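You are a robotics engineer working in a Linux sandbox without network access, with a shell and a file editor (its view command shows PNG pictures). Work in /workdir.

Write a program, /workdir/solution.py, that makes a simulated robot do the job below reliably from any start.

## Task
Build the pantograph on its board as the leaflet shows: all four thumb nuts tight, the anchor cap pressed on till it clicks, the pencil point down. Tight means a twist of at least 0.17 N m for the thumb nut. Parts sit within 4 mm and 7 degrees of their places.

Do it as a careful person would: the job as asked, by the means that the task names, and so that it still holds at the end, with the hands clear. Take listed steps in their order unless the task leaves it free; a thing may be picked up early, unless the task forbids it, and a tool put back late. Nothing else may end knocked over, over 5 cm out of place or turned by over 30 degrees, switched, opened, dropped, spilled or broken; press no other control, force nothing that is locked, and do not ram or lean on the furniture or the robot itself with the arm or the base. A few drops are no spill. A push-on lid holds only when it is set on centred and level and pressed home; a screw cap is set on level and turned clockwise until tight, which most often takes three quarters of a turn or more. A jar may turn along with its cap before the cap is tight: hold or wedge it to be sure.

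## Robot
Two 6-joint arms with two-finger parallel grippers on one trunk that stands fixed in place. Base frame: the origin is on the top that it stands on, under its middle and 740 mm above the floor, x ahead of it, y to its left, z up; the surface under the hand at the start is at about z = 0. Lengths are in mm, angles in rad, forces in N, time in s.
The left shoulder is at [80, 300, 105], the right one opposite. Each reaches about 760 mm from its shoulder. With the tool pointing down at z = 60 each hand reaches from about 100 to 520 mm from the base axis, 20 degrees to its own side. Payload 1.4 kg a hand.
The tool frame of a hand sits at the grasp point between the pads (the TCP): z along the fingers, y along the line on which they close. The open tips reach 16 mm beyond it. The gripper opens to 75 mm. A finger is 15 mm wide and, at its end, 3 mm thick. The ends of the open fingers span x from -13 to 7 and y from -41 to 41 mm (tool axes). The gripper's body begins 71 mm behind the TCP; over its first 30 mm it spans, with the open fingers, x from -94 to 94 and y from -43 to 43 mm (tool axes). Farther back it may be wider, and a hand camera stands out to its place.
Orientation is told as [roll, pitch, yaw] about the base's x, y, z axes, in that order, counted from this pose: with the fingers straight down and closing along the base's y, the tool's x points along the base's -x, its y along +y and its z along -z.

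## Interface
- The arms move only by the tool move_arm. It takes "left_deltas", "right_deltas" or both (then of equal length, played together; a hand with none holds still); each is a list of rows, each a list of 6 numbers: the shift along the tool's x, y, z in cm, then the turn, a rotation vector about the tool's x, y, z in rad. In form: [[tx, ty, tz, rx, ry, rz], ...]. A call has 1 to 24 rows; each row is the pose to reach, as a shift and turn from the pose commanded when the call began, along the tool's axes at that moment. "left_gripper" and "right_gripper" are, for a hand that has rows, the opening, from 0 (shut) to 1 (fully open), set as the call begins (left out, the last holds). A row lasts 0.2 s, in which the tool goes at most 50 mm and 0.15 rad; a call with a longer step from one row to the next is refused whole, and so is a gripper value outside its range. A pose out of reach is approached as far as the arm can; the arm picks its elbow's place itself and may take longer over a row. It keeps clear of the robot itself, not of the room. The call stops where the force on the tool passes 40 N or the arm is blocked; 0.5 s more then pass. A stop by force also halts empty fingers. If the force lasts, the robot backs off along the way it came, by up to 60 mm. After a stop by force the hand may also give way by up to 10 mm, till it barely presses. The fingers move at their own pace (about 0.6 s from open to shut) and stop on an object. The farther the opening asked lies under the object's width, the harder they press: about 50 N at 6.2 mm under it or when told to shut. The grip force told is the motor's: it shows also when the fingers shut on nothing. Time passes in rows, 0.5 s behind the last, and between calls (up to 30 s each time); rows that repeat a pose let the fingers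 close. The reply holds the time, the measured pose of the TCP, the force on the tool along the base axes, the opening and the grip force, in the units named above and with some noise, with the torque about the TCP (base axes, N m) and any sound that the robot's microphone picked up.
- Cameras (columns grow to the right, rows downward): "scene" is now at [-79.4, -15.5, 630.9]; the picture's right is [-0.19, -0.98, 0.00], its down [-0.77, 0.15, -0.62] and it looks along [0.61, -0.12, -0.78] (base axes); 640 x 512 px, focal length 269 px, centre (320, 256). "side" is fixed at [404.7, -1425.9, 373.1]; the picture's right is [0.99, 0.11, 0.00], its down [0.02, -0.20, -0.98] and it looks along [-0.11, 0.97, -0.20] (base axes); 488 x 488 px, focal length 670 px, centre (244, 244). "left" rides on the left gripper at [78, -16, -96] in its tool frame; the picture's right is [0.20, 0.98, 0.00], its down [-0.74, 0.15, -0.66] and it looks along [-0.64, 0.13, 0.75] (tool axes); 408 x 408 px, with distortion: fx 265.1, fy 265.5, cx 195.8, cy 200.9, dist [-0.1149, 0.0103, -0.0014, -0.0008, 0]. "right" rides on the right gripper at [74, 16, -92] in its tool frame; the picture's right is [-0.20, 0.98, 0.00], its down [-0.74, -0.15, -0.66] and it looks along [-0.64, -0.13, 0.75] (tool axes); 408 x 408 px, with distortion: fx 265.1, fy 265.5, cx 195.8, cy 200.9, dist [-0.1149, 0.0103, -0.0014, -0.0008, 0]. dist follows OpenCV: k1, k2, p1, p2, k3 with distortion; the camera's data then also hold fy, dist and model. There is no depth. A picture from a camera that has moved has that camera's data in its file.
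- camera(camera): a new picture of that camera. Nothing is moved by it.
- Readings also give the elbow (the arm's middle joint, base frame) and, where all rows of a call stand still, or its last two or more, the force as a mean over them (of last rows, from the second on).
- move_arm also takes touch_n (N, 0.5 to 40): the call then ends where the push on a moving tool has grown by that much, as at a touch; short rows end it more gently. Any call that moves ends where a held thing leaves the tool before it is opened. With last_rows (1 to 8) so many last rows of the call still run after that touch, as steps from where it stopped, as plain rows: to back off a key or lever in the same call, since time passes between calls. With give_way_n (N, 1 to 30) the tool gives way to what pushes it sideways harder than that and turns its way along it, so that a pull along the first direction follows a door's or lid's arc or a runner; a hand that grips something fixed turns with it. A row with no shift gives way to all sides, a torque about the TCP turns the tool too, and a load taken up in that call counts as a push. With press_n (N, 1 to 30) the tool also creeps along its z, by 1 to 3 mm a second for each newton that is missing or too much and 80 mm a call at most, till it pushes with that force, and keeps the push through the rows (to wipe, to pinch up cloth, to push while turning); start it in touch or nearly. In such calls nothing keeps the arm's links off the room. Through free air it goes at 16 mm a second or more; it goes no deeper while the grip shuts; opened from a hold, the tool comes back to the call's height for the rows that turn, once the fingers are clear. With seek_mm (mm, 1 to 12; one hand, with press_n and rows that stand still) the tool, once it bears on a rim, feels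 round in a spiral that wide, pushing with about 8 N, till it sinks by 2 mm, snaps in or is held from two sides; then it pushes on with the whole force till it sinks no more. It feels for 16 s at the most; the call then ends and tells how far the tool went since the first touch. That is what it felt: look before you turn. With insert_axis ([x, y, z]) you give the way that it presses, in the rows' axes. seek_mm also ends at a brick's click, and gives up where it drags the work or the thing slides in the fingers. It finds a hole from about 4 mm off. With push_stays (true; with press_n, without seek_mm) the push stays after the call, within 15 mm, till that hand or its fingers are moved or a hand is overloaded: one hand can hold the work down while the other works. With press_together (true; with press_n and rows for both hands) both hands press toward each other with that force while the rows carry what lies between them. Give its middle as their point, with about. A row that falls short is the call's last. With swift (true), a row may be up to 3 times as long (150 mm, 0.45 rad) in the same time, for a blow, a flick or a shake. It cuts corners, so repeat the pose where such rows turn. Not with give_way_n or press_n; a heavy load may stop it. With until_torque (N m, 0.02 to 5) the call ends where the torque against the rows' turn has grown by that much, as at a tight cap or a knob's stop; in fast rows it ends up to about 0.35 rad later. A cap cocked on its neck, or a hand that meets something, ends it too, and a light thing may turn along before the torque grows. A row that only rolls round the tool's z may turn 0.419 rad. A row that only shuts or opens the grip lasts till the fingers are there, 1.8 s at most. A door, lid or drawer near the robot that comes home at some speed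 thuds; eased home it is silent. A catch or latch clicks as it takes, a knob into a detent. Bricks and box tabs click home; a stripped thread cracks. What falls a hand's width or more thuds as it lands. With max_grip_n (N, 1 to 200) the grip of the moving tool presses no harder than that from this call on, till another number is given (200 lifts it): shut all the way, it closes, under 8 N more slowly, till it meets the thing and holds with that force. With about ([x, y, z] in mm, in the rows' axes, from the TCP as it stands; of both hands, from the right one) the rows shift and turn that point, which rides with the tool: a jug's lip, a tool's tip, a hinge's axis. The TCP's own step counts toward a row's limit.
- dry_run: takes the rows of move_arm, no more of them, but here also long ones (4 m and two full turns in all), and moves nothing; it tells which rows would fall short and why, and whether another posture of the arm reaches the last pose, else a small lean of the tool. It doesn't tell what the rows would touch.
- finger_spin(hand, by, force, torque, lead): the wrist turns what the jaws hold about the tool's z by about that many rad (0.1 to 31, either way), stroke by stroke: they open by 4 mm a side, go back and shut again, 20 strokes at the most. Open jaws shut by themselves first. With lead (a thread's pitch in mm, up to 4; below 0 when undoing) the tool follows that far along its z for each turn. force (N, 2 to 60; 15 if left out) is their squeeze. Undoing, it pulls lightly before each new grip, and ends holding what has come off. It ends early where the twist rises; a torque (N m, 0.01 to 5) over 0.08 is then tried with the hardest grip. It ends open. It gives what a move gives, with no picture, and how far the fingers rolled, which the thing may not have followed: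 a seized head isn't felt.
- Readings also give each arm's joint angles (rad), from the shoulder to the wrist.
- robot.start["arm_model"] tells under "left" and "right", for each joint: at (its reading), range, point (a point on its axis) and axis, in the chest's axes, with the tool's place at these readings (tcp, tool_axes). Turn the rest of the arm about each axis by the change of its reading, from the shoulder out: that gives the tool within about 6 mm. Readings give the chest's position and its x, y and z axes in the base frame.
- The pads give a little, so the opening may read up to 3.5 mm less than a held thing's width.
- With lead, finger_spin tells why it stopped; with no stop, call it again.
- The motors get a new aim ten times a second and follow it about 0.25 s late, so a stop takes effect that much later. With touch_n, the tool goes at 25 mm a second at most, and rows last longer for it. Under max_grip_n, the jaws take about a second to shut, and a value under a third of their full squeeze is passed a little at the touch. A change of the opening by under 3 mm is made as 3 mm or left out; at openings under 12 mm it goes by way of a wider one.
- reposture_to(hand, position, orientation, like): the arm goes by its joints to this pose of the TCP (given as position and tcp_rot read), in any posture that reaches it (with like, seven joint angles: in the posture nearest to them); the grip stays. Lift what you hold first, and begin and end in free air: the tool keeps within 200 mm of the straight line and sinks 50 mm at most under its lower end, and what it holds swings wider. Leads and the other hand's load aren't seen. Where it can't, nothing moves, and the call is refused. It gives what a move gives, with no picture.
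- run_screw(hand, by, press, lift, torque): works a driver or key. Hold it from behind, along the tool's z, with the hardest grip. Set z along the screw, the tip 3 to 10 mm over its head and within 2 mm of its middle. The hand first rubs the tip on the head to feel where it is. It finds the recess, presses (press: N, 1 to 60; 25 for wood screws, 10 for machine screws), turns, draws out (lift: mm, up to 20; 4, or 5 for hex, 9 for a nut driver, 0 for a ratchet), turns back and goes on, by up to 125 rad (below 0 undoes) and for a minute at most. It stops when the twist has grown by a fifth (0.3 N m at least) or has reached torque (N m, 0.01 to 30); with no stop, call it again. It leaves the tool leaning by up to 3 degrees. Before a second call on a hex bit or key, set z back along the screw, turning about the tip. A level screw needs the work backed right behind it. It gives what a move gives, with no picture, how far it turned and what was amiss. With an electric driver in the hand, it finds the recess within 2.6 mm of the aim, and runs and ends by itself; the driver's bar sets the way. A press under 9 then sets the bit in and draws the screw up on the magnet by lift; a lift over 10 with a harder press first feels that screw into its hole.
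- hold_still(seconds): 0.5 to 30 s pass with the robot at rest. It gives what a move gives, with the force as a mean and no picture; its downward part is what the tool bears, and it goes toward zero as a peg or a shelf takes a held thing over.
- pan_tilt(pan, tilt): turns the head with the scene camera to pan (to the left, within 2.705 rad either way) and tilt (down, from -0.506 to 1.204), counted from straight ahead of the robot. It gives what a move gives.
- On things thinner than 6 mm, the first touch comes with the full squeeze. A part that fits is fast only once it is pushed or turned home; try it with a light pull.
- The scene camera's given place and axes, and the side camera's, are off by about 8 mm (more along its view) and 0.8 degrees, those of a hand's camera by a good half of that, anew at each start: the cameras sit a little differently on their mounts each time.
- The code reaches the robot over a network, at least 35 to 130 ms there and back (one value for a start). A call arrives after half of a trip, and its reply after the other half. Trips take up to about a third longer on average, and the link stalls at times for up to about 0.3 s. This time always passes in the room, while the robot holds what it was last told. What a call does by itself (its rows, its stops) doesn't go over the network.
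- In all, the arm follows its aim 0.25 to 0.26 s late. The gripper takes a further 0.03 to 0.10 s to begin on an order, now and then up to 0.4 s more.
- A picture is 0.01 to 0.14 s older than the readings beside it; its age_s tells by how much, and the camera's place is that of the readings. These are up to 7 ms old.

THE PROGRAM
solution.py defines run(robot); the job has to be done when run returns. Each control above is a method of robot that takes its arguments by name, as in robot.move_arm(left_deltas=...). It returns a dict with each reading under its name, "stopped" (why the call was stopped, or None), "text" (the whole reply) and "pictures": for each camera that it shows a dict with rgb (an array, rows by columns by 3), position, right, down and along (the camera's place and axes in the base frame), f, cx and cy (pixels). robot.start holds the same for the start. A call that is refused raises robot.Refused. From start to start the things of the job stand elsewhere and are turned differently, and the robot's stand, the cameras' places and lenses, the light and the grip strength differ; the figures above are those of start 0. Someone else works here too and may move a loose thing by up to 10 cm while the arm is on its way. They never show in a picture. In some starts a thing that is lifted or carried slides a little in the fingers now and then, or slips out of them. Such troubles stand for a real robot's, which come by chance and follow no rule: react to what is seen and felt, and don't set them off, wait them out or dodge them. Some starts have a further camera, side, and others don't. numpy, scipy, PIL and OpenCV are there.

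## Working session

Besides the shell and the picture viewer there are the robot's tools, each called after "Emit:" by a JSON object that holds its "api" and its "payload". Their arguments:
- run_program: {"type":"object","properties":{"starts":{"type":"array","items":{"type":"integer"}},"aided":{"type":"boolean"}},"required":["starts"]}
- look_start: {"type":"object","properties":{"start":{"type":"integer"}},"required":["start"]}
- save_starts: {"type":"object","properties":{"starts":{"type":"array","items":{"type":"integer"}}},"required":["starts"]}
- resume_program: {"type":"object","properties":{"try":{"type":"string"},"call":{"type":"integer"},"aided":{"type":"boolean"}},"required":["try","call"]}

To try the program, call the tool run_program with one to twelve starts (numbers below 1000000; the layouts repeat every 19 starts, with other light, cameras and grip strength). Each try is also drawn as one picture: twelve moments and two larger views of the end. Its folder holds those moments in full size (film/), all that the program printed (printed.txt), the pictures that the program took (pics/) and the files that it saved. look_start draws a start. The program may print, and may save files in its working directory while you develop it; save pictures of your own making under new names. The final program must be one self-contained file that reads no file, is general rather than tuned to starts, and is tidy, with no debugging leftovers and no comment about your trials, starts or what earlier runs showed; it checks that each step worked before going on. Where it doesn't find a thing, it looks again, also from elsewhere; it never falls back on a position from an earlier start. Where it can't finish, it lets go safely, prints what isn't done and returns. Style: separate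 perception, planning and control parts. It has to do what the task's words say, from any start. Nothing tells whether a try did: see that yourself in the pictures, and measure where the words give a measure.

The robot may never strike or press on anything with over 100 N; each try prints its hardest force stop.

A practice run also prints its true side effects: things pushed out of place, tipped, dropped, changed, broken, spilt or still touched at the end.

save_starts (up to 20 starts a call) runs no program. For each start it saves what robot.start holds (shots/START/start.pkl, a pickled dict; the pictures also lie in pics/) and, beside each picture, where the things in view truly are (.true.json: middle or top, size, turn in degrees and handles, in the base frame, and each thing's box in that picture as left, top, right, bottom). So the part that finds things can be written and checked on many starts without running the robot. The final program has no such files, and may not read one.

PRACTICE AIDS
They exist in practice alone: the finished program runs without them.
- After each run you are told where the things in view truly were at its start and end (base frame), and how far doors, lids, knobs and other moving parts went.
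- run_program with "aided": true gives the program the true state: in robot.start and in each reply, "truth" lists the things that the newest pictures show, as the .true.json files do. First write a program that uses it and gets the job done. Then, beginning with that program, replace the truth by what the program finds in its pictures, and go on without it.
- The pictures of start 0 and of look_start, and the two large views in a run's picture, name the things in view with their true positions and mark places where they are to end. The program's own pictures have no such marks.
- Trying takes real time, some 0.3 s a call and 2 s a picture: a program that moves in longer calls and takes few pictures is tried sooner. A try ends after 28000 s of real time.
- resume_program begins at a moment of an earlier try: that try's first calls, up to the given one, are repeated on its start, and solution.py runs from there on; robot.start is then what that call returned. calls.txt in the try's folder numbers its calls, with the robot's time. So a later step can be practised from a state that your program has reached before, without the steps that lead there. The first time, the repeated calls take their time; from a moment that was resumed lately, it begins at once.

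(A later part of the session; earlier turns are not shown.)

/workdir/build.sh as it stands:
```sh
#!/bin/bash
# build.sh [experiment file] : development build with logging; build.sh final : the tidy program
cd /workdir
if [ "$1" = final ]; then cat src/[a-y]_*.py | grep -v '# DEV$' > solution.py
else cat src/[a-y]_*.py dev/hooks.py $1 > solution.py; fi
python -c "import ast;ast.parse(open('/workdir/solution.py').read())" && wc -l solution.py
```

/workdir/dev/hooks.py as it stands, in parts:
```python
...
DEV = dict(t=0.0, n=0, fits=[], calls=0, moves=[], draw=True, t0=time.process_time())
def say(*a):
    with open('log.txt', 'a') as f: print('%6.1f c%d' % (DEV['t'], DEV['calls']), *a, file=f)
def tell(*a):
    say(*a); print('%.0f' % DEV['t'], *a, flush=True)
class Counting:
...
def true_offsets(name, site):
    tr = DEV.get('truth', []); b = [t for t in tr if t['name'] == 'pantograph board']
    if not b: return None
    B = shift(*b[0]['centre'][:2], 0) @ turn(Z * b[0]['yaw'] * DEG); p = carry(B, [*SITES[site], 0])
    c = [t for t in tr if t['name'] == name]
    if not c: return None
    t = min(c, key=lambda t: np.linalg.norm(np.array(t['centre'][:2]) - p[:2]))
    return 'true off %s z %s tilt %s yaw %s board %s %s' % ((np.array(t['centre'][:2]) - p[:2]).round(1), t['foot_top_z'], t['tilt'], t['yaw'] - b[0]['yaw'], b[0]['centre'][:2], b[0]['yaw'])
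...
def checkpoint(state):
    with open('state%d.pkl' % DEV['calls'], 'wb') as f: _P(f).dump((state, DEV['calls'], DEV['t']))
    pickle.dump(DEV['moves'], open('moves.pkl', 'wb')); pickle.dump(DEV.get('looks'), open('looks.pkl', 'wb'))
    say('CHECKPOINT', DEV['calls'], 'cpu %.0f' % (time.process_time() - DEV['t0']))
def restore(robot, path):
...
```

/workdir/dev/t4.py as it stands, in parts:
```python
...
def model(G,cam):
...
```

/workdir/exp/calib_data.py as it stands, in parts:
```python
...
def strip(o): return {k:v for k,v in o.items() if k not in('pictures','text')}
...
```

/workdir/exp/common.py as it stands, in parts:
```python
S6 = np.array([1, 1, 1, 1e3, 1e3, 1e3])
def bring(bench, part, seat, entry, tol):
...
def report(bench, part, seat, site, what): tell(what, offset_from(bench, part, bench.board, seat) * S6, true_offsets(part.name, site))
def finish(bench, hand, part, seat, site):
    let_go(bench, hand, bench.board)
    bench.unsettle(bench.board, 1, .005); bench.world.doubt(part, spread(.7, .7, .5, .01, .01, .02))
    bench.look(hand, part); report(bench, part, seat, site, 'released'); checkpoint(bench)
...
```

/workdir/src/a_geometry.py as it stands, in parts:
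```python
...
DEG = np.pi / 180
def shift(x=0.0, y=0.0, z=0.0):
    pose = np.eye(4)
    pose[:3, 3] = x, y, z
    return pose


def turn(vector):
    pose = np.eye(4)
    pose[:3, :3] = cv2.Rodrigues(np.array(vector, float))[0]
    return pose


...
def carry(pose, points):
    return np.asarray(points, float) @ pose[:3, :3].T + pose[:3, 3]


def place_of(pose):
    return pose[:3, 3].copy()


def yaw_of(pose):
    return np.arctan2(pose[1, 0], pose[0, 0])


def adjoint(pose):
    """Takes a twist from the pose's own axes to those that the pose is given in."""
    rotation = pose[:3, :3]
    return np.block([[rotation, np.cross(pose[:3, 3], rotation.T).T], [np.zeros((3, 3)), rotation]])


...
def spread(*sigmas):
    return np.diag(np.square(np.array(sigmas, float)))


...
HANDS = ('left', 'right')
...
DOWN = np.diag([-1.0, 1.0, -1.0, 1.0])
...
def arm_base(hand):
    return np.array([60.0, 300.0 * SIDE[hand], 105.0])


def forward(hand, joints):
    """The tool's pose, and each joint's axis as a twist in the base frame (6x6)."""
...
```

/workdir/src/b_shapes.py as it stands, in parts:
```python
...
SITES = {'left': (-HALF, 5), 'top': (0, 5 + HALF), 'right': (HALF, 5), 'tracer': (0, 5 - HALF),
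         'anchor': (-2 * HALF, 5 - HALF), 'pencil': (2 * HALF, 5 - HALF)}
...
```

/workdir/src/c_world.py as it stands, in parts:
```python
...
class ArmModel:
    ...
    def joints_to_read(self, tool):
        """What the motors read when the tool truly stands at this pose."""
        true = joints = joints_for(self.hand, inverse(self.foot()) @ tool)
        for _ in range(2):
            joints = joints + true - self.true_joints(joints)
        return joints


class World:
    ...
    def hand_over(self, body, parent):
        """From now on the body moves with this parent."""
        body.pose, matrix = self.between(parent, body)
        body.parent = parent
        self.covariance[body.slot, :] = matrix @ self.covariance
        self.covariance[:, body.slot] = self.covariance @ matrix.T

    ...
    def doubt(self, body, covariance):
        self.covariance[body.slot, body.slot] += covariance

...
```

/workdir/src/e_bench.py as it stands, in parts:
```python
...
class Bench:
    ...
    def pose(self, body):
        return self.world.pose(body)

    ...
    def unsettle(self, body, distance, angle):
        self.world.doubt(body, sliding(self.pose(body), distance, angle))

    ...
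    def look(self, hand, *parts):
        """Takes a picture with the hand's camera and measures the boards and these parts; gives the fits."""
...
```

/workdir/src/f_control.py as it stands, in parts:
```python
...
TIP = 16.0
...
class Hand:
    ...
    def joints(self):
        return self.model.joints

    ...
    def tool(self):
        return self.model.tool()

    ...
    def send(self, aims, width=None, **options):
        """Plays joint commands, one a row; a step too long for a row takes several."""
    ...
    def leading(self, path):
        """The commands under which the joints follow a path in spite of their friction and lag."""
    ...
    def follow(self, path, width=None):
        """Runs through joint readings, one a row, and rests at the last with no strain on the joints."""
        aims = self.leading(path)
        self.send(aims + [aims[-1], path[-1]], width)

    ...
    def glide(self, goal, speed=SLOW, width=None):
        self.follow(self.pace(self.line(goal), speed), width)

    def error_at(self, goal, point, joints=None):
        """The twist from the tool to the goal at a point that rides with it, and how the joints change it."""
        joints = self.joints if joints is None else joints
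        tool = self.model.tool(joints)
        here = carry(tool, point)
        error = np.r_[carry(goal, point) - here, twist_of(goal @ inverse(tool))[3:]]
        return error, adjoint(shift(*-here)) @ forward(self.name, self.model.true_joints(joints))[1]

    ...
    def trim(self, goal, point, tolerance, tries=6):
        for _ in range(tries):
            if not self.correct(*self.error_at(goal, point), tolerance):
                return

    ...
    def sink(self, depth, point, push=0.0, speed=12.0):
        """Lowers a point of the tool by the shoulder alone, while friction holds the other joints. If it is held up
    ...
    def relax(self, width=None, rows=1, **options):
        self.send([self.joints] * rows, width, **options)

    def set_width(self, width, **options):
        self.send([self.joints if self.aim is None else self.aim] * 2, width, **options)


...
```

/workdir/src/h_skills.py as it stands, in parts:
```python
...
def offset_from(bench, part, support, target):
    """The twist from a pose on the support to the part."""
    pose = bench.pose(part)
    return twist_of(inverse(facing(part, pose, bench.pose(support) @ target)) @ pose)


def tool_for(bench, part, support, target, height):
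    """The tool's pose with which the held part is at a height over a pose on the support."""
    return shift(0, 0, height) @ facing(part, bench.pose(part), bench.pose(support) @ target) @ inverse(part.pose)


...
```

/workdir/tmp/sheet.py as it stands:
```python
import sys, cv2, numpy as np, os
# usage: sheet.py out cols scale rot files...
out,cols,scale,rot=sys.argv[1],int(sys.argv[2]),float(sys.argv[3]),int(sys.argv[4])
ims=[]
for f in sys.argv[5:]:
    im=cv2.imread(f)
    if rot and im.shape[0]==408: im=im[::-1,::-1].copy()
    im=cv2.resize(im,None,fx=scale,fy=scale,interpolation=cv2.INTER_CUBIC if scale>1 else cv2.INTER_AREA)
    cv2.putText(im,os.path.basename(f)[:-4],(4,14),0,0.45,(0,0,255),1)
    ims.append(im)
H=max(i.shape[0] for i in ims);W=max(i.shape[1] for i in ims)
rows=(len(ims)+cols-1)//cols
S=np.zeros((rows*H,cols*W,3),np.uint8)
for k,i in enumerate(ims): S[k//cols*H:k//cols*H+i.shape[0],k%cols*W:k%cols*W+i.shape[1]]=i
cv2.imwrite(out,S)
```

View /workdir/tmp/s.png

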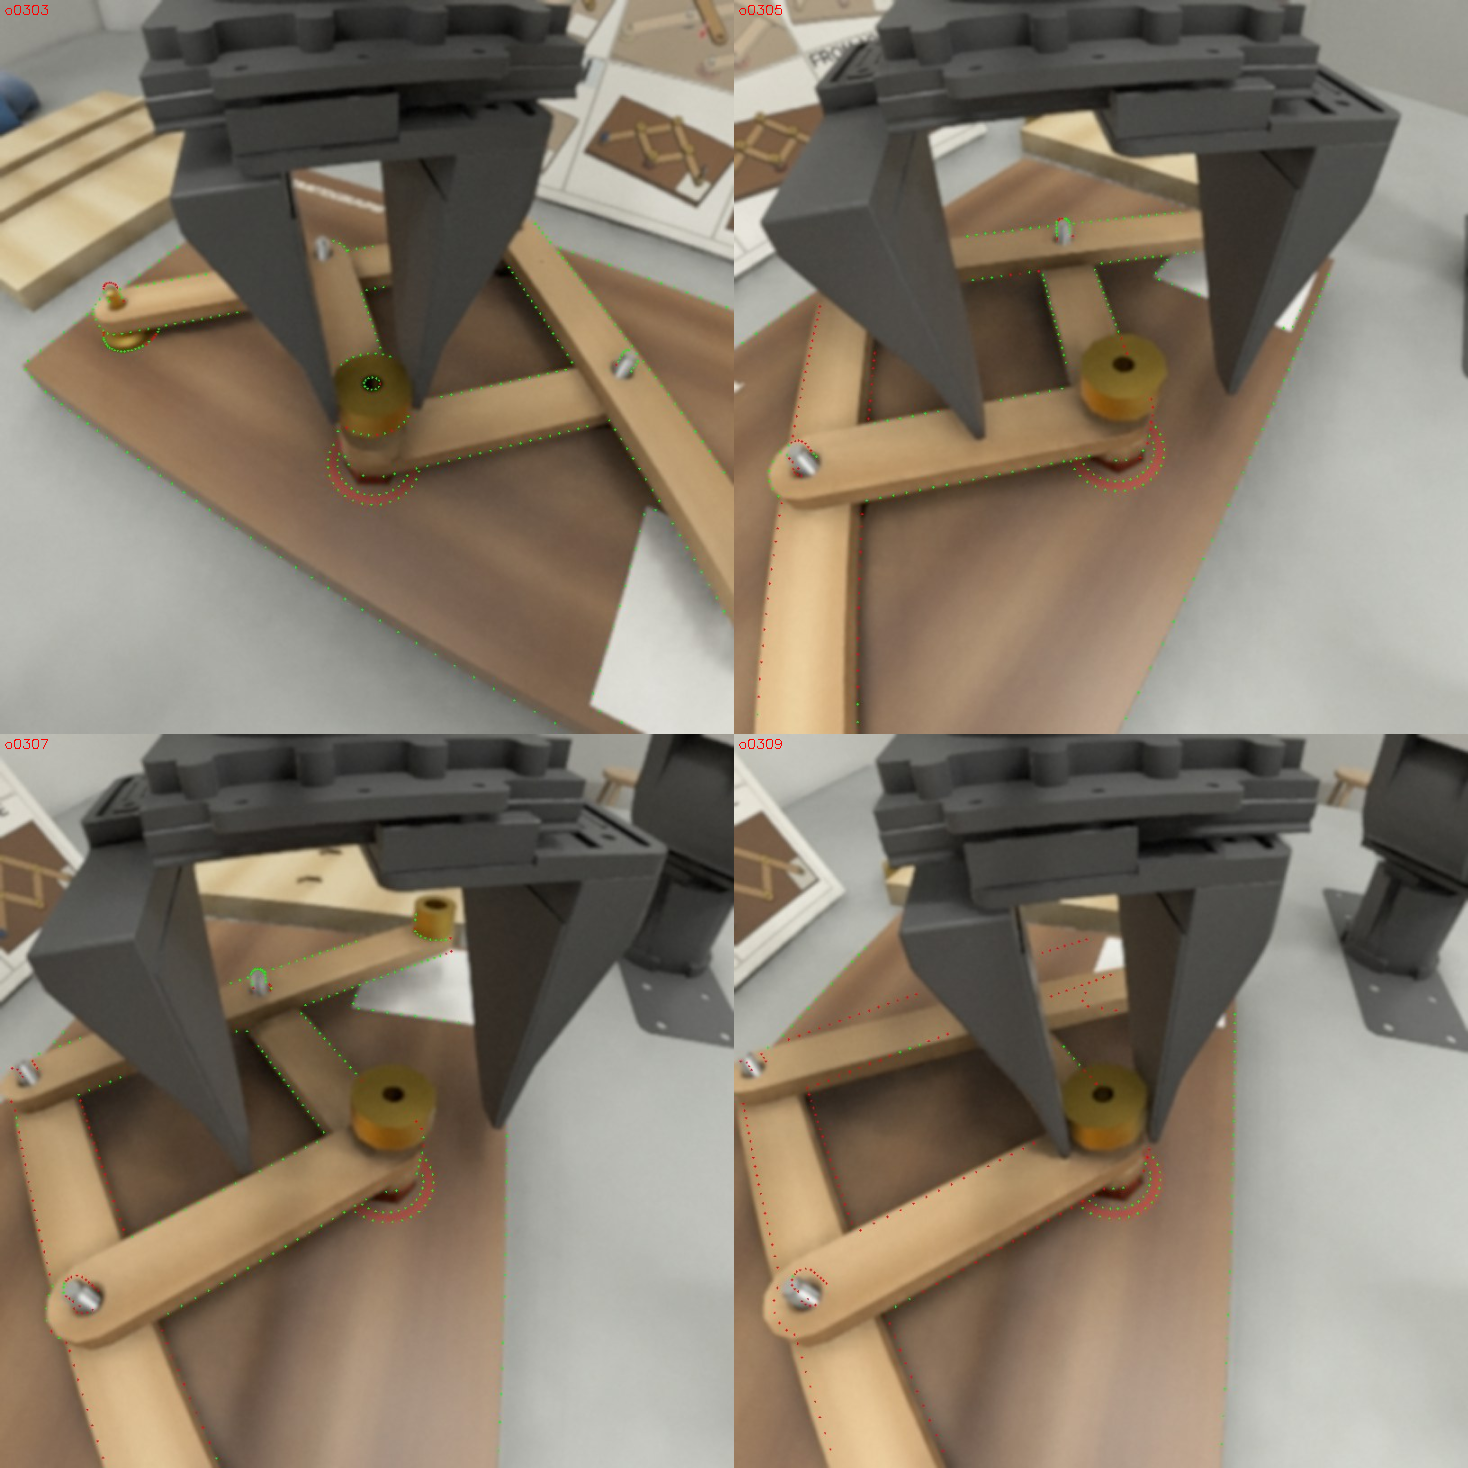

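```bash
cd /workdir
cat > exp/e6.py <<'EOF'
def about(centre, angle, drop=0.0): return shift(*centre) @ turn(Z * angle) @ shift(*-centre) @ shift(0, 0, -drop)
def arc(hand, tool, centre, angle, drop, step=0.12):
    n = int(abs(angle) / step) + 1
    s = np.r_[0.4, np.ones(n - 1), 0.6]; s = np.cumsum(s) / s.sum()
    return np.array([hand.model.joints_to_read(about(centre, angle * k, drop * k) @ tool) for k in s])
def nutinfo(hand, site):
    r = hand.reply; lag = (hand.aim - hand.joints) * 1e3
    return true_offsets('thumb nut', site), 'F', np.array(r[hand.name + '_contact_force']), 'T', np.array(r[hand.name + '_torque']), 'lag', lag.round(0), 'w', hand.width, hand.squeeze, r.get('sound'), r['stopped']
def run(robot):
    robot = Counting(robot); bench = restore(robot, '/workdir/runs/022_start0/state303.pkl'); hand = bench.hands[1]; part = hand.held; site = 'tracer'; W = bench.world
    try:
        W.hand_over(part, bench.board); hand.held = None
        for k in range(4):
            centre = place_of(bench.pose(part)); angle = -1.7 - hand.joints[5]
            path = arc(hand, hand.tool, centre, angle, -angle / 6.28 * 1.25)
            path[:, 1] += 0.006
            aims = hand.leading(path); hand.send(aims + aims[-1:])
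            tell('stroke %d %.0f' % (k, angle / DEG), *nutinfo(hand, site))
            say('err', hand.error_at(hand.model.tool(path[-1]), Z * 10)[0] * S6)
            hand.relax(39, rows=2)
            W.doubt(part, spread(.5, .5, 1, .01, .01, 0)); bench.unsettle(bench.board, 1, .005); bench.look(hand, part)
            tell('open', offset_from(bench, part, bench.board, shift(*SITES[site], 45)) * S6, true_offsets('thumb nut', site))
            centre = place_of(bench.pose(part))
            yaw = yaw_of(hand.tool @ DOWN); grip = lambda yaw: shift(*(place_of(bench.pose(part)) + Z * (4.5 + TIP))) @ turn(Z * yaw) @ DOWN
            back = 1.7 - hand.joints[5]
            hand.follow(arc(hand, grip(yaw), centre, back, 0)); bench.look(hand, part)
            say('back err', hand.error_at(grip(yaw + back), Z * 10)[0] * S6)
            hand.trim(grip(yaw + back), Z * 10, np.array([.6, .6, 1, .015, .015, .3])); bench.look(hand, part)
            hand.set_width(0, max_grip_n=20); hand.set_width(0)
            say('shut', *nutinfo(hand, site)); checkpoint(bench)
    finally:
        checkpoint(bench)
EOF
./build.sh "exp/common.py exp/e6.py"
```

```text
1437 solution.py
```

Emit:
{"api": "resume_program", "payload": {"try": "022_start0", "call": 303, "aided": true}}

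```text
start 0: the program ran to its end; ended at 475 s after 46 calls; force stops 0; side effects: pg nut0 is still touched; picture: runs/023_start0/film.png
truly, at the start (base frame, mm): pantograph board middle [283.0, -66.0, 23.0], turned -91.0 degrees; pivot middle [316.0, -304.0, 34.0], turned -92.0 degrees; pivot middle [241.0, -516.0, 21.0], turned 125.0 degrees; pivot middle [430.0, -395.0, 21.0], turned 118.0 degrees; tracer pivot middle [310.0, -472.0, 34.0], turned -92.0 degrees; plain long bar middle [411.0, 268.0, 30.0], turned -93.0 degrees; socket bar middle [355.0, 271.0, 37.0], turned -93.0 degrees; short bar middle [299.0, 273.0, 30.0], turned -93.0 degrees; short bar middle [243.0, 276.0, 30.0], turned -93.0 degrees; thick pencil middle [383.0, -419.0, 44.0], turned -92.0 degrees; thumb nut middle [216.0, -283.0, 25.0], turned -111.0 degrees; thumb nut middle [436.0, -316.0, 7.0], turned 166.0 degrees; thumb nut middle [363.0, -542.0, 7.0], turned 155.0 degrees; thumb nut middle [391.0, -468.0, 25.0], turned -6.0 degrees; anchor cap middle [280.0, -427.0, 27.0], turned -166.0 degrees; bar board middle [327.0, 272.0, 13.0], turned -93.0 degrees
truly, at the end (base frame, mm): pantograph board middle [283.0, -66.0, 23.0], turned -91.0 degrees; pivot middle [288.0, 0.0, 32.0], turned -31.0 degrees; pivot middle [355.0, -67.0, 32.0], turned -151.0 degrees; pivot middle [287.0, -134.0, 32.0], turned 149.0 degrees; tracer pivot middle [221.0, -66.0, 32.0], turned 24.0 degrees; plain long bar middle [289.0, 0.0, 33.0], turned -46.0 degrees; socket bar middle [287.0, -133.0, 48.0], turned -136.0 degrees; short bar middle [254.0, -100.0, 33.0], turned -46.0 degrees; short bar middle [255.0, -32.0, 41.0], turned -136.0 degrees; thick pencil middle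 [383.0, -419.0, 44.0], turned -92.0 degrees; thumb nut middle [221.0, -66.0, 56.0], turned 92.0 degrees; thumb nut middle [436.0, -316.0, 7.0], turned 166.0 degrees; thumb nut middle [363.0, -542.0, 7.0], turned 155.0 degrees; thumb nut middle [391.0, -468.0, 25.0], turned -6.0 degrees; anchor cap middle [280.0, -427.0, 27.0], turned -166.0 degrees; blue drape middle [315.0, 513.0, 18.0], its own corners [[281.0, 526.0, 1.0], [216.0, 453.0, 19.0], [374.0, 501.0, 1.0], [335.0, 597.0, 1.0]], 28% lying open
395 stroke 0 -83 true off [ 1.2 -1.1] z [50.0, 65.0] tilt 1 yaw -18.0 board [283.0, -66.0] -91.0 F [2.3 2.6 3.9] T [-0.11 -0.04  0.07] lag [ -6. -14.  25. -25.  21. -21.] w 22.4 49.9 None None
396 open [-0.34  0.26  4.   -4.15 19.58 -0.  ] true off [ 0.2 -1.1] z [51.0, 65.0] tilt 0 yaw -18.0 board [283.0, -66.0] -91.0
418 stroke 1 -176 true off [ 0.2 -0.1] z [50.0, 64.0] tilt 1 yaw 174.0 board [283.0, -66.0] -91.0 F [2.4 1.5 3.6] T [ 0.03 -0.03  0.08] lag [ -4. -12.  20. -18.   3. -24.] w 22.4 17.8 None None
419 open [-0.37  0.35  3.29 -2.99 20.51  0.  ] true off [ 0.2 -1.1] z [50.0, 64.0] tilt 0 yaw 175.0 board [283.0, -66.0] -91.0
440 stroke 2 -177 true off [ 0.2 -1.1] z [50.0, 64.0] tilt 0 yaw -3.0 board [283.0, -66.0] -91.0 F [2.6 1.9 4.1] T [-0.09  0.01  0.09] lag [ -4.  -9.  17. -16.  12. -16.] w 22.6 18.9 None None
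441 open [-0.29  0.46  3.18 -2.05 16.74  0.  ] true off [ 0.2 -1.1] z [50.0, 64.0] tilt 0 yaw -2.0 board [283.0, -66.0] -91.0
461 stroke 3 -176 true off [ 0.2 -1.1] z [49.0, 63.0] tilt 0 yaw 182.0 board [283.0, -66.0] -91.0 F [1.9 3.4 4.2] T [-0.1   0.05  0.06] lag [ -5. -10.  18. -18.  -0. -16.] w 23.4 18.9 None None
462 open [-0.3   0.28  2.24 -3.44 15.87 -0.  ] true off [ 0.2 -1.1] z [49.0, 63.0] tilt 0 yaw 183.0 board [283.0, -66.0] -91.0
```

```bash
cd /workdir; ls runs/023_start0/*.pkl; sed -i "s#022_start0/state303.pkl'); hand = bench.hands\[1\]; part = hand.held#023_start0/state349.pkl'); hand = bench.hands[1]; part = [p for p in bench.parts if 'nut' in p.name and p.parent is bench.board][0]#; s/for k in range(4)/for k in range(10)/; s/W.hand_over(part, bench.board); hand.held = None/pass/; s/tell('open'/say('open'/" exp/e6.py; ./build.sh "exp/common.py exp/e6.py"; grep -v look runs/023_start0/log.txt | cut -c1-200 | tail -14
```

```text
runs/023_start0/looks.pkl
runs/023_start0/moves.pkl
runs/023_start0/state314.pkl
runs/023_start0/state326.pkl
runs/023_start0/state337.pkl
runs/023_start0/state349.pkl
1437 solution.py
 432.6 c326 CHECKPOINT 326 cpu 2
 439.8 c328 stroke 2 -177 true off [ 0.2 -1.1] z [50.0, 64.0] tilt 0 yaw -3.0 board [283.0, -66.0] -91.0 F [2.6 1.9 4.1] T [-0.09  0.01  0.09] lag [ -4.  -9.  17. -16.  12. -16.] w 22.6 18.9 None None
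 439.8 c328 err [-1.14 -0.35 -1.95 -5.28  7.28 -0.93]
 440.9 c330 open [-0.29  0.46  3.18 -2.05 16.74  0.  ] true off [ 0.2 -1.1] z [50.0, 64.0] tilt 0 yaw -2.0 board [283.0, -66.0] -91.0
 448.6 c333 back err [-1.59  1.08  1.34  7.08 -0.42  9.51]
 453.4 c337 shut true off [ 0.2 -1.1] z [50.0, 64.0] tilt 0 yaw -2.0 board [283.0, -66.0] -91.0 F [-0.5 -0.5  0.9] T [-0.02  0.06 -0.01] lag [  1.   9.  -0.   0. -10.   0.] w 23.4 18.7 None None
 453.4 c337 CHECKPOINT 337 cpu 3
 460.8 c339 stroke 3 -176 true off [ 0.2 -1.1] z [49.0, 63.0] tilt 0 yaw 182.0 board [283.0, -66.0] -91.0 F [1.9 3.4 4.2] T [-0.1   0.05  0.06] lag [ -5. -10.  18. -18.  -0. -16.] w 23.4 18.9 None Non
 460.8 c339 err [-1.59  0.21 -1.86 -0.98 10.49 -2.27]
 461.8 c341 open [-0.3   0.28  2.24 -3.44 15.87 -0.  ] true off [ 0.2 -1.1] z [49.0, 63.0] tilt 0 yaw 183.0 board [283.0, -66.0] -91.0
 469.2 c344 back err [-1.66  0.76  2.56  4.74 -3.54 13.45]
 475.3 c349 shut true off [ 0.2 -1.1] z [49.0, 63.0] tilt 0 yaw 183.0 board [283.0, -66.0] -91.0 F [-0.8 -2.   0.4] T [0.03 0.   0.06] lag [ 0.  5.  2. -2. -2. -7.] w 23.8 18.1 None None
 475.3 c349 CHECKPOINT 349 cpu 5
 475.3 c349 CHECKPOINT 349 cpu 5
```

Emit:
{"api": "resume_program", "payload": {"try": "023_start0", "call": 349, "aided": true}}

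```text
start 0: the program crashed; ended at 676 s after 109 calls; force stops 0; side effects: pg nut0 is still touched; picture: runs/024_start0/film.png
truly, at the start (base frame, mm): pantograph board middle [283.0, -66.0, 23.0], turned -91.0 degrees; pivot middle [316.0, -304.0, 34.0], turned -92.0 degrees; pivot middle [241.0, -516.0, 21.0], turned 125.0 degrees; pivot middle [430.0, -395.0, 21.0], turned 118.0 degrees; tracer pivot middle [310.0, -472.0, 34.0], turned -92.0 degrees; plain long bar middle [411.0, 268.0, 30.0], turned -93.0 degrees; socket bar middle [355.0, 271.0, 37.0], turned -93.0 degrees; short bar middle [299.0, 273.0, 30.0], turned -93.0 degrees; short bar middle [243.0, 276.0, 30.0], turned -93.0 degrees; thick pencil middle [383.0, -419.0, 44.0], turned -92.0 degrees; thumb nut middle [216.0, -283.0, 25.0], turned -111.0 degrees; thumb nut middle [436.0, -316.0, 7.0], turned 166.0 degrees; thumb nut middle [363.0, -542.0, 7.0], turned 155.0 degrees; thumb nut middle [391.0, -468.0, 25.0], turned -6.0 degrees; anchor cap middle [280.0, -427.0, 27.0], turned -166.0 degrees; bar board middle [327.0, 272.0, 13.0], turned -93.0 degrees
truly, at the end (base frame, mm): pantograph board middle [283.0, -66.0, 23.0], turned -91.0 degrees; pivot middle [288.0, 1.0, 32.0], turned -31.0 degrees; pivot middle [355.0, -67.0, 32.0], turned -150.0 degrees; pivot middle [286.0, -133.0, 33.0], turned 149.0 degrees; tracer pivot middle [219.0, -65.0, 33.0], turned 23.0 degrees; plain long bar middle [288.0, 1.0, 34.0], turned -46.0 degrees; socket bar middle [283.0, -131.0, 58.0], turned -137.0 degrees; short bar middle [252.0, -99.0, 38.0], turned -46.0 degrees; short bar middle [253.0, -31.0, 43.0], turned -135.0 degrees; thick pencil middle [383.0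, -419.0, 44.0], turned -92.0 degrees; thumb nut middle [217.0, -64.0, 52.0], turned -63.0 degrees; thumb nut middle [436.0, -316.0, 7.0], turned 166.0 degrees; thumb nut middle [363.0, -542.0, 7.0], turned 155.0 degrees; thumb nut middle [391.0, -468.0, 25.0], turned -6.0 degrees; anchor cap middle [280.0, -427.0, 27.0], turned -166.0 degrees; blue drape middle [315.0, 513.0, 18.0], its own corners [[281.0, 526.0, 1.0], [216.0, 453.0, 19.0], [374.0, 501.0, 1.0], [335.0, 597.0, 1.0]], 28% lying open
482 stroke 0 -178 true off [ 0.2 -0.1] z [48.0, 63.0] tilt 1 yaw 6.0 board [283.0, -66.0] -91.0 F [2.4 3.9 4.2] T [-0.04  0.04  0.07] lag [ -9. -13.  22. -22.  -2. -18.] w 23.8 17.5 None None
504 stroke 1 -176 true off [ 0.2 -1.1] z [48.0, 62.0] tilt 0 yaw 191.0 board [283.0, -66.0] -91.0 F [2.5 3.2 3.6] T [ 0.   -0.04  0.07] lag [ -7. -15.  24. -22.   3. -15.] w 23.9 17.9 None None
525 stroke 2 -177 true off [ 0.2 -0.1] z [47.0, 62.0] tilt 1 yaw 16.0 board [283.0, -66.0] -91.0 F [2.2 2.2 4. ] T [-0.01  0.    0.09] lag [ -6. -10.  17. -14.  -8. -21.] w 24.1 17.7 None None
547 stroke 3 -179 true off [ 0.2 -1.1] z [47.0, 61.0] tilt 0 yaw 199.0 board [283.0, -66.0] -91.0 F [2.5 1.6 2.1] T [-0.05  0.02  0.04] lag [ -6. -10.  18. -17.   8. -21.] w 24.1 17.4 None None
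570 stroke 4 -179 true off [ 0.2 -1.1] z [47.0, 61.0] tilt 0 yaw 22.0 board [283.0, -66.0] -91.0 F [1.6 1.4 3.2] T [-0.05 -0.04  0.09] lag [ -6.  -8.  16. -16.   9. -20.] w 23.9 17.9 None None
593 stroke 5 -181 true off [ 0.2 -0.1] z [46.0, 60.0] tilt 1 yaw 204.0 board [283.0, -66.0] -91.0 F [1.5 3.3 4.1] T [ 0.   -0.05  0.08] lag [ -8. -14.  22. -20.  -4. -24.] w 23.9 17.9 None None
613 stroke 6 -178 true off [ 0.2 -1.1] z [46.0, 60.0] tilt 0 yaw 28.0 board [283.0, -66.0] -91.0 F [2.1 1.8 3.8] T [-0.05 -0.05  0.07] lag [ -5. -12.  20. -19.  10. -22.] w 23.6 18.6 None None
633 stroke 7 -177 true off [-0.8 -0.1] z [45.0, 60.0] tilt 1 yaw 218.0 board [283.0, -66.0] -91.0 F [2.8 1.6 3.8] T [-0.05 -0.03  0.08] lag [ -2.  -9.  18. -15.  13. -23.] w 22.4 19.6 None None
656 stroke 8 -177 true off [-0.8 -0.1] z [45.0, 59.0] tilt 1 yaw 42.0 board [283.0, -66.0] -91.0 F [2.8 1.8 4. ] T [-0.02  0.02  0.3 ] lag [-10. -12.  22. -19.   1. -39.] w 22.8 16.4 None None
Traceback (most recent call last):
  File "solution.py", line 1422, in run
    aims = hand.leading(path); hand.send(aims + aims[-1:])
                               ~~~~~~~~~^^^^^^^^^^^^^^^^^^
  File "solution.py", line 916, in send
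    raise Setback(f'the {self.name} arm was stopped ({self.reply["stopped"] or "out of reach"})')
<run_path>.Setback: the right arm was stopped (stopped in row 11 (right hand): the held thing left the tool; the commanded pose is now the measured one)
```

```bash
cd /workdir; grep CHECK runs/024_start0/log.txt | tr '\n' ' '
sed -n '1,8p' exp/e6.py > exp/spin.py
cat > exp/e7.py <<'EOF'
def yaws(): 
    return [(t['name'][:6], t['yaw'], t['tilt']) for t in DEV['truth'] if t['name'] in ('tracer pivot', 'pantograph board') or (t['name'] == 'thumb nut' and t['centre'][2] > 45) or t['name'] == 'short bar']
def run(robot):
    robot = Counting(robot); bench = restore(robot, '/workdir/runs/024_start0/stateXXX.pkl'); hand = bench.hands[1]; part = [p for p in bench.parts if 'nut' in p.name and p.parent is bench.board][0]; site = 'tracer'; W = bench.world
    try:
        hand.set_width(0, max_grip_n=200); centre = place_of(bench.pose(part)); tool = hand.tool; done = 0
        for angle in [-100] + [-6] * 18:
            path = arc(hand, about(centre, done * DEG) @ tool, centre, angle * DEG, 0); done += angle
            aims = hand.leading(path); hand.send(aims + aims[-1:])
            r = hand.reply; T = r['right_torque'][2]; bench.look(hand)
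            tell(done, 'Tz %.2f' % T, 'lag %.0f' % ((hand.aim - hand.joints)[5] * 1e3), 'F', np.array(r['right_contact_force']), [y[1] for y in yaws()], r['text'].split('head pan')[1][25:].strip())
            if T > 0.75: break
    finally:
        checkpoint(bench)
EOF
```

```text
 496.9 c361 CHECKPOINT 361 cpu 1  518.1 c373 CHECKPOINT 373 cpu 2  540.3 c385 CHECKPOINT 385 cpu 3  562.5 c397 CHECKPOINT 397 cpu 4  585.6 c410 CHECKPOINT 410 cpu 5  606.0 c421 CHECKPOINT 421 cpu 6  626.2 c432 CHECKPOINT 432 cpu 7  648.7 c445 CHECKPOINT 445 cpu 8  669.1 c456 CHECKPOINT 456 cpu 9  676.0 c458 CHECKPOINT 458 cpu 9 
```

```bash
cd /workdir; sed -i 's/stateXXX/state445/' exp/e7.py; ./build.sh "exp/common.py exp/spin.py exp/e7.py"
```

```text
1427 solution.py
```

Emit:
{"api": "resume_program", "payload": {"try": "024_start0", "call": 445, "aided": true}}

```text
start 0: the program ran to its end; ended at 683 s after 39 calls; force stops 0; side effects: pg nut0 is still touched; picture: runs/025_start0/film.png
truly, at the start (base frame, mm): pantograph board middle [283.0, -66.0, 23.0], turned -91.0 degrees; pivot middle [316.0, -304.0, 34.0], turned -92.0 degrees; pivot middle [241.0, -516.0, 21.0], turned 125.0 degrees; pivot middle [430.0, -395.0, 21.0], turned 118.0 degrees; tracer pivot middle [310.0, -472.0, 34.0], turned -92.0 degrees; plain long bar middle [411.0, 268.0, 30.0], turned -93.0 degrees; socket bar middle [355.0, 271.0, 37.0], turned -93.0 degrees; short bar middle [299.0, 273.0, 30.0], turned -93.0 degrees; short bar middle [243.0, 276.0, 30.0], turned -93.0 degrees; thick pencil middle [383.0, -419.0, 44.0], turned -92.0 degrees; thumb nut middle [216.0, -283.0, 25.0], turned -111.0 degrees; thumb nut middle [436.0, -316.0, 7.0], turned 166.0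 degrees; thumb nut middle [363.0, -542.0, 7.0], turned 155.0 degrees; thumb nut middle [391.0, -468.0, 25.0], turned -6.0 degrees; anchor cap middle [280.0, -427.0, 27.0], turned -166.0 degrees; bar board middle [327.0, 272.0, 13.0], turned -93.0 degrees
truly, at the end (base frame, mm): pantograph board middle [283.0, -66.0, 23.0], turned -91.0 degrees; pivot middle [289.0, 0.0, 32.0], turned -31.0 degrees; pivot middle [354.0, -68.0, 33.0], turned -151.0 degrees; pivot middle [286.0, -135.0, 33.0], turned 149.0 degrees; tracer pivot middle [220.0, -66.0, 32.0], turned 21.0 degrees; plain long bar middle [289.0, 0.0, 34.0], turned -46.0 degrees; socket bar middle [285.0, -135.0, 50.0], turned -136.0 degrees; short bar middle [253.0, -101.0, 34.0], turned -48.0 degrees; short bar middle [256.0, -33.0, 41.0], turned -137.0 degrees; thick pencil middle [383.0, -419.0, 44.0], turned -92.0 degrees; thumb nut middle [220.0, -65.0, 52.0], turned -79.0 degrees; thumb nut middle [436.0, -316.0, 7.0], turned 166.0 degrees; thumb nut middle [363.0, -542.0, 7.0], turned 155.0 degrees; thumb nut middle [391.0, -468.0, 25.0], turned -6.0 degrees; anchor cap middle [280.0, -427.0, 27.0], turned -166.0 degrees; blue drape middle [315.0, 513.0, 18.0], its own corners [[281.0, 526.0, 1.0], [216.0, 453.0, 19.0], [374.0, 501.0, 1.0], [335.0, 597.0, 1.0]], 28% lying open
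654 -100 Tz 0.10 lag -17 F [1.5 2.  1.6] [-91.0, 23.0, -46.0, -136.0, 24.0] 
656 -106 Tz 0.08 lag -18 F [2.8 3.9 1.1] [-91.0, 23.0, -46.0, -136.0, 18.0] 
658 -112 Tz 0.07 lag -14 F [2.5 3.9 2.5] [-91.0, 23.0, -46.0, -136.0, 12.0] 
659 -118 Tz 0.11 lag -21 F [3.9 3.2 1.8] [-91.0, 23.0, -46.0, -136.0, 6.0] 
661 -124 Tz 0.06 lag -20 F [3.4 4.2 1.9] [-91.0, 23.0, -46.0, -136.0, 0.0] 
662 -130 Tz 0.11 lag -20 F [2.6 3.6 2. ] [-91.0, 23.0, -46.0, -136.0, -6.0] 
664 -136 Tz 0.11 lag -24 F [3.2 1.9 2.7] [-91.0, 23.0, -46.0, -136.0, -11.0] 
666 -142 Tz 0.09 lag -21 F [2.8 2.7 2.2] [-91.0, 23.0, -46.0, -135.0, -18.0] 
667 -148 Tz 0.10 lag -22 F [3.6 3.  2.2] [-91.0, 22.0, -47.0, -136.0, -23.0] 
669 -154 Tz 0.15 lag -27 F [3.2 3.5 2.2] [-91.0, 22.0, -47.0, -136.0, -29.0] 
670 -160 Tz 0.14 lag -23 F [2.4 4.4 1.7] [-91.0, 22.0, -47.0, -136.0, -35.0] 
672 -166 Tz 0.21 lag -35 F [2.4 3.5 1.5] [-91.0, 22.0, -47.0, -136.0, -40.0] 
674 -172 Tz 0.27 lag -37 F [3.3 2.5 1.9] [-91.0, 22.0, -47.0, -136.0, -46.0] 
675 -178 Tz 0.36 lag -36 F [5.  3.2 2.6] [-91.0, 22.0, -47.0, -136.0, -52.0] 
677 -184 Tz 0.38 lag -50 F [3.7 3.2 1.8] [-91.0, 21.0, -47.0, -137.0, -57.0] 
678 -190 Tz 0.43 lag -53 F [2.5 2.  0.9] [-91.0, 21.0, -48.0, -137.0, -62.0] 
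680 -196 Tz 0.47 lag -56 F [2.8 3.  2. ] [-91.0, 21.0, -48.0, -137.0, -68.0] 
681 -202 Tz 0.49 lag -65 F [3.8 3.4 0.9] [-91.0, 21.0, -48.0, -137.0, -73.0] 
682 -208 Tz 0.55 lag -67 F [3.4 3.1 1.4] [-91.0, 21.0, -48.0, -137.0, -79.0]
```

```bash
cd /workdir
cat > dev/m4.py <<'EOF'
exec(open('/workdir/dev/lib.py').read())
rows=[]
for run in ('016_start0','018_start0','023_start0','024_start0','025_start0'):
    for t,name,q0,a0,chunk,q,w in pickle.load(open(f'/workdir/runs/{run}/moves.pkl','rb')):
        pose,S=forward(name,q);p=pose[:3,3]
        tau=(adjoint(shift(*-p))@S*[[1e-3]]*np.array([1,1,1,1e3,1e3,1e3])[:,None]).T@w
        rows.append(np.r_[chunk[-1]-q,tau,q])
R=np.array(rows);print(len(R))
for j in range(6):
    A=np.c_[R[:,j],np.ones(len(R))];y=R[:,6+j];ok=np.abs(R[:,j])<.08
    for it in range(3):
        c=np.linalg.lstsq(A[ok],y[ok],rcond=None)[0];r=y-A@c;ok=np.abs(r)<3*np.std(r[ok])
    print(j+1,'kp %.1f off %.3f res %.3f'%(c[0],c[1],r[ok].std()))
for s in range(19):
    tr=json.load(open(glob.glob(f'/workdir/shots/{s}/pics/*scene.true.json')[0]));tr=tr if isinstance(tr,list) else tr.get('things',tr)
    b=[t for t in tr if t['name']=='pantograph board'][0];B=shift(*b['centre'][:2],0)@turn(Z*b['yaw']*DEG)
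    print(s,b['centre'][:2],' '.join('%s %d/%d'%(k,*[np.linalg.norm((carry(B,[*v,0])-arm_base(h))[:2]) for h in HANDS]) for k,v in SITES.items()))
EOF
python dev/m4.py
```

```text
346
1 kp -10.0 off -0.027 res 0.209
2 kp 12.1 off -0.102 res 0.388
3 kp -77.8 off -0.093 res 0.539
4 kp 24.8 off -0.114 res 0.607
5 kp -1.5 off -0.007 res 0.099
6 kp -0.5 off 0.009 res 0.060
0 [283.0, -66.0] left 376/378 top 471/375 right 489/281 tracer 398/284 anchor 282/403 pencil 523/187
1 [308.0, 78.0] left 291/509 top 385/500 right 387/405 tracer 293/416 anchor 197/535 pencil 411/310
2 [326.0, 139.0] left 286/574 top 374/554 right 354/460 tracer 259/484 anchor 205/608 pencil 358/366
3 [280.0, 183.0] left 226/593 top 313/567 right 293/474 tracer 198/505 anchor 151/632 pencil 303/382
4 [362.0, 131.0] left 325/586 top 411/568 right 385/474 tracer 292/495 anchor 246/617 pencil 382/380
5 [376.0, 142.0] left 334/602 top 419/587 right 391/492 tracer 298/510 anchor 257/631 pencil 384/398
6 [351.0, -64.0] left 423/427 top 518/429 right 519/335 tracer 425/332 anchor 329/445 pencil 538/242
7 [312.0, -22.0] left 364/432 top 459/424 right 464/329 tracer 371/339 anchor 269/459 pencil 488/234
8 [356.0, 82.0] left 333/538 top 425/533 right 416/438 tracer 321/445 anchor 243/560 pencil 429/343
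9 [329.0, 131.0] left 291/568 top 380/550 right 362/456 tracer 267/477 anchor 207/600 pencil 369/362
10 [301.0, 87.0] left 290/518 top 381/493 right 369/400 tracer 274/430 anchor 202/558 pencil 382/308
11 [334.0, 39.0] left 336/490 top 431/487 right 432/392 tracer 338/397 anchor 242/512 pencil 454/297
12 [346.0, -67.0] left 417/418 top 512/427 right 522/334 tracer 429/323 anchor 322/430 pencil 549/244
13 [337.0, 83.0] left 321/532 top 412/516 right 398/421 tracer 303/441 anchor 233/563 pencil 407/327
14 [301.0, 25.0] left 324/464 top 419/448 right 419/353 tracer 325/373 anchor 231/498 pencil 440/259
15 [349.0, 130.0] left 304/574 top 395/567 right 382/472 tracer 287/480 anchor 217/596 pencil 392/377
16 [286.0, -16.0] left 337/419 top 432/413 right 448/318 tracer 357/326 anchor 243/445 pencil 482/224
17 [384.0, -16.0] left 412/481 top 506/487 right 505/394 tracer 410/386 anchor 318/493 pencil 520/301
18 [327.0, 18.0] left 346/471 top 441/464 right 442/369 tracer 348/378 anchor 252/496 pencil 464/275
```

```bash
cd /workdir; cat > exp/e8.py <<'EOF'
KP = np.array([80, 80, 80, 10, 10, 10.])
def tail(r): return r['text'].split('head pan')[1][25:].strip()
def run(robot):
    robot = Counting(robot); bench = restore(robot, '/workdir/runs/021_start0/state281.pkl'); get = lambda n: [p for p in bench.parts if p.name == n and p.parent is not bench.board]
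    try:
        part = get('anchor cap')[0]
        hand, seat, gap = bring(bench, part, shift(*SITES['anchor'], 37), 9, [.35, .35, 1.5, .015, .015, .5])
        checkpoint(bench)
        hand.sink(gap + 6, place_of(part.pose), 1.5)
        report(bench, part, seat, 'anchor', 'sunk'); bench.look(hand, part); checkpoint(bench)
        q0 = hand.joints.copy(); rates = hand.error_at(hand.tool, place_of(part.pose))[1]; last = 0
        for f in (5, 10, 15, 20, 25, 30, 35):
            aims = [q0 - rates[2] / 1000 * x / KP for x in np.linspace(last, f, 3)[1:]]; last = f
            hand.send(aims + aims[-1:] * 2); r = hand.reply
            tell(f, 'F', np.array(r[hand.name + '_contact_force']), 'dq', ((hand.joints - q0) * 1e3).round(), true_offsets(part.name, 'anchor'), tail(r), [k for k in r if 'left' not in k and 'right' not in k] if 'lick' in r['text'] else '')
            if 'lick' in r['text']: break
        hand.send(list(np.linspace(hand.aim, hand.joints, 4)[1:]))
        finish(bench, hand, part, seat, 'anchor')
        part = get('thick pencil')[0]
        hand, seat, gap = bring(bench, part, shift(*SITES['pencil'], 18), 41, [.6, .6, 1.5, .015, .015, .5])
        checkpoint(bench)
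        hand.sink(gap + 8, place_of(part.pose)); report(bench, part, seat, 'pencil', 'entered'); bench.look(hand, part)
        for h in (22, 12, 2):
            hand.glide(tool_for(bench, part, bench.board, seat, h), 12); report(bench, part, seat, 'pencil', 'lowered'); bench.look(hand, part); tell(hand.reply[hand.name + '_contact_force'], tail(hand.reply))
        hand.sink(offset_from(bench, part, bench.board, seat)[2], place_of(part.pose), 2); report(bench, part, seat, 'pencil', 'sunk')
        finish(bench, hand, part, seat, 'pencil')
    finally:
        checkpoint(bench)
EOF
./build.sh "exp/common.py exp/e8.py"
```

```text
1433 solution.py
```

Emit:
{"api": "resume_program", "payload": {"try": "021_start0", "call": 281, "aided": true}}

```text
start 0: the program ran to its end; ended at 457 s after 73 calls; force stops 0; side effects: none; picture: runs/026_start0/film.png
truly, at the start (base frame, mm): pantograph board middle [283.0, -66.0, 23.0], turned -91.0 degrees; pivot middle [316.0, -304.0, 34.0], turned -92.0 degrees; pivot middle [241.0, -516.0, 21.0], turned 125.0 degrees; pivot middle [430.0, -395.0, 21.0], turned 118.0 degrees; tracer pivot middle [310.0, -472.0, 34.0], turned -92.0 degrees; plain long bar middle [411.0, 268.0, 30.0], turned -93.0 degrees; socket bar middle [355.0, 271.0, 37.0], turned -93.0 degrees; short bar middle [299.0, 273.0, 30.0], turned -93.0 degrees; short bar middle [243.0, 276.0, 30.0], turned -93.0 degrees; thick pencil middle [383.0, -419.0, 44.0], turned -92.0 degrees; thumb nut middle [216.0, -283.0, 25.0], turned -111.0 degrees; thumb nut middle [436.0, -316.0, 7.0], turned 166.0 degrees; thumb nut middle [363.0, -542.0, 7.0], turned 155.0 degrees; thumb nut middle [391.0, -468.0, 25.0], turned -6.0 degrees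; anchor cap middle [280.0, -427.0, 27.0], turned -166.0 degrees; bar board middle [327.0, 272.0, 13.0], turned -93.0 degrees
truly, at the end (base frame, mm): pantograph board middle [283.0, -66.0, 23.0], turned -91.0 degrees; pivot middle [288.0, 0.0, 32.0], turned -31.0 degrees; pivot middle [355.0, -67.0, 32.0], turned -151.0 degrees; pivot middle [287.0, -134.0, 32.0], turned 149.0 degrees; tracer pivot middle [221.0, -66.0, 32.0], turned 29.0 degrees; plain long bar middle [288.0, 0.0, 33.0], turned -46.0 degrees; socket bar middle [287.0, -134.0, 48.0], turned -136.0 degrees; short bar middle [254.0, -100.0, 33.0], turned -46.0 degrees; short bar middle [254.0, -33.0, 41.0], turned -135.0 degrees; thick pencil middle [219.0, -199.0, 60.0], turned -39.0 degrees; thumb nut middle [216.0, -283.0, 25.0], turned -111.0 degrees; thumb nut middle [436.0, -316.0, 7.0], turned 166.0 degrees; thumb nut middle [363.0, -542.0, 7.0], turned 155.0 degrees; thumb nut middle [391.0, -468.0, 25.0], turned -6.0 degrees; anchor cap middle [222.0, 69.0, 46.0], turned -31.0 degrees; pivot board middle [308.0, -388.0, 20.0], turned -92.0 degrees
349 plan anchor cap 1.8 ('right', 0.0, (0, 0, 10))
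391 sunk [-1.08  0.77  2.01 19.07 18.25  0.  ] true off [-1.2 -1.4] z [41.0, 59.0] tilt 1 yaw 60.0 board [283.0, -66.0] -91.0
393 5 F [-1.  -1.   1.7] dq [-3.  4. -3. -1.  4.  1.] true off [-1.2 -1.4] z [40.0, 58.0] tilt 1 yaw 60.0 board [283.0, -66.0] -91.0  
394 10 F [ 0.3 -0.4  7.6] dq [ -0.   4.   4. -11.   6.   0.] true off [-1.2 -0.4] z [38.0, 57.0] tilt 1 yaw 60.0 board [283.0, -66.0] -91.0  
396 15 F [-0.6 -2.6 11.2] dq [ -1.   6.   5. -12.   8.   1.] true off [-1.2 -0.4] z [38.0, 57.0] tilt 1 yaw 60.0 board [283.0, -66.0] -91.0  
397 20 F [-0.5  0.9 17.4] dq [ -0.   7.   7. -14.   9.   0.] true off [-1.2 -0.4] z [38.0, 56.0] tilt 1 yaw 60.0 board [283.0, -66.0] -91.0  
399 25 F [ 0.1 -0.4 22.2] dq [ -1.  11.   7. -16.   9.   0.] true off [-1.2 -0.4] z [37.0, 56.0] tilt 1 yaw 60.0 board [283.0, -66.0] -91.0 ard: snap 
400 30 F [-0.6 -1.7 26.8] dq [  1.  12.  11. -17.   9.   1.] true off [-1.2 -0.4] z [37.0, 56.0] tilt 1 yaw 60.0 board [283.0, -66.0] -91.0  
401 35 F [-0.8 -3.1 28.4] dq [  0.  24.  14. -18.  11.  -0.] true off [-1.2 -0.4] z [37.0, 56.0] tilt 1 yaw 60.0 board [283.0, -66.0] -91.0  
406 released [ 0.06  0.3  -1.96 18.06 24.85 -0.  ] true off [-1.2 -0.4] z [37.0, 55.0] tilt 0 yaw 60.0 board [283.0, -66.0] -91.0
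406 plan thick pencil 1.0 ('right', 0.0, (0, 0, 70))
444 entered [-2.49  0.14 32.78  3.29 67.37 -0.  ] true off [ 0.5 -0.8] z [52.0, 133.0] tilt 6 yaw 51.0 board [283.0, -66.0] -91.0
448 lowered [-0.49 -0.12 20.84 -2.13  8.71  0.  ] true off [ 0.5 -0.8] z [40.0, 120.0] tilt 2 yaw 51.0 board [283.0, -66.0] -91.0
448 [2.7, 0.8, 1.5] 
450 lowered [-0.44  0.07 11.37 -1.13  4.42 -0.  ] true off [ 0.5 -0.8] z [31.0, 111.0] tilt 2 yaw 52.0 board [283.0, -66.0] -91.0
450 [-0.6, 0.1, -0.5] 
452 lowered [-0.38  0.03  2.04 -1.79  1.09 -0.  ] true off [ 0.5 -0.8] z [21.0, 102.0] tilt 2 yaw 52.0 board [283.0, -66.0] -91.0
452 [0.3, 0.3, 0.7] 
454 sunk [-1.07  0.14  0.31 -1.18 11.66  0.  ] true off [-0.5 -0.8] z [20.0, 100.0] tilt 2 yaw 52.0 board [283.0, -66.0] -91.0
457 released [ -0.49   0.05   0.33 -11.36  23.25  -0.  ] true off [0.5 0.2] z [20.0, 100.0] tilt 4 yaw 52.0 board [283.0, -66.0] -91.0
```

```bash
cd /workdir; ls runs/026_start0/film | tail -3; ls runs/026_start0/o*.jpg | tail -8 | tr '\n' ' '; python tmp/sheet.py tmp/s.png 2 0.9 0 $(ls runs/026_start0/o*.jpg | tail -16 | sed -n '1p;10p;14p;16p')
```

```text
09_457s.png
10_457s.png
11_457s.png
runs/026_start0/o0336.jpg runs/026_start0/o0338.jpg runs/026_start0/o0342.jpg runs/026_start0/o0344.jpg runs/026_start0/o0346.jpg runs/026_start0/o0348.jpg runs/026_start0/o0350.jpg runs/026_start0/o0354.jpg 
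```

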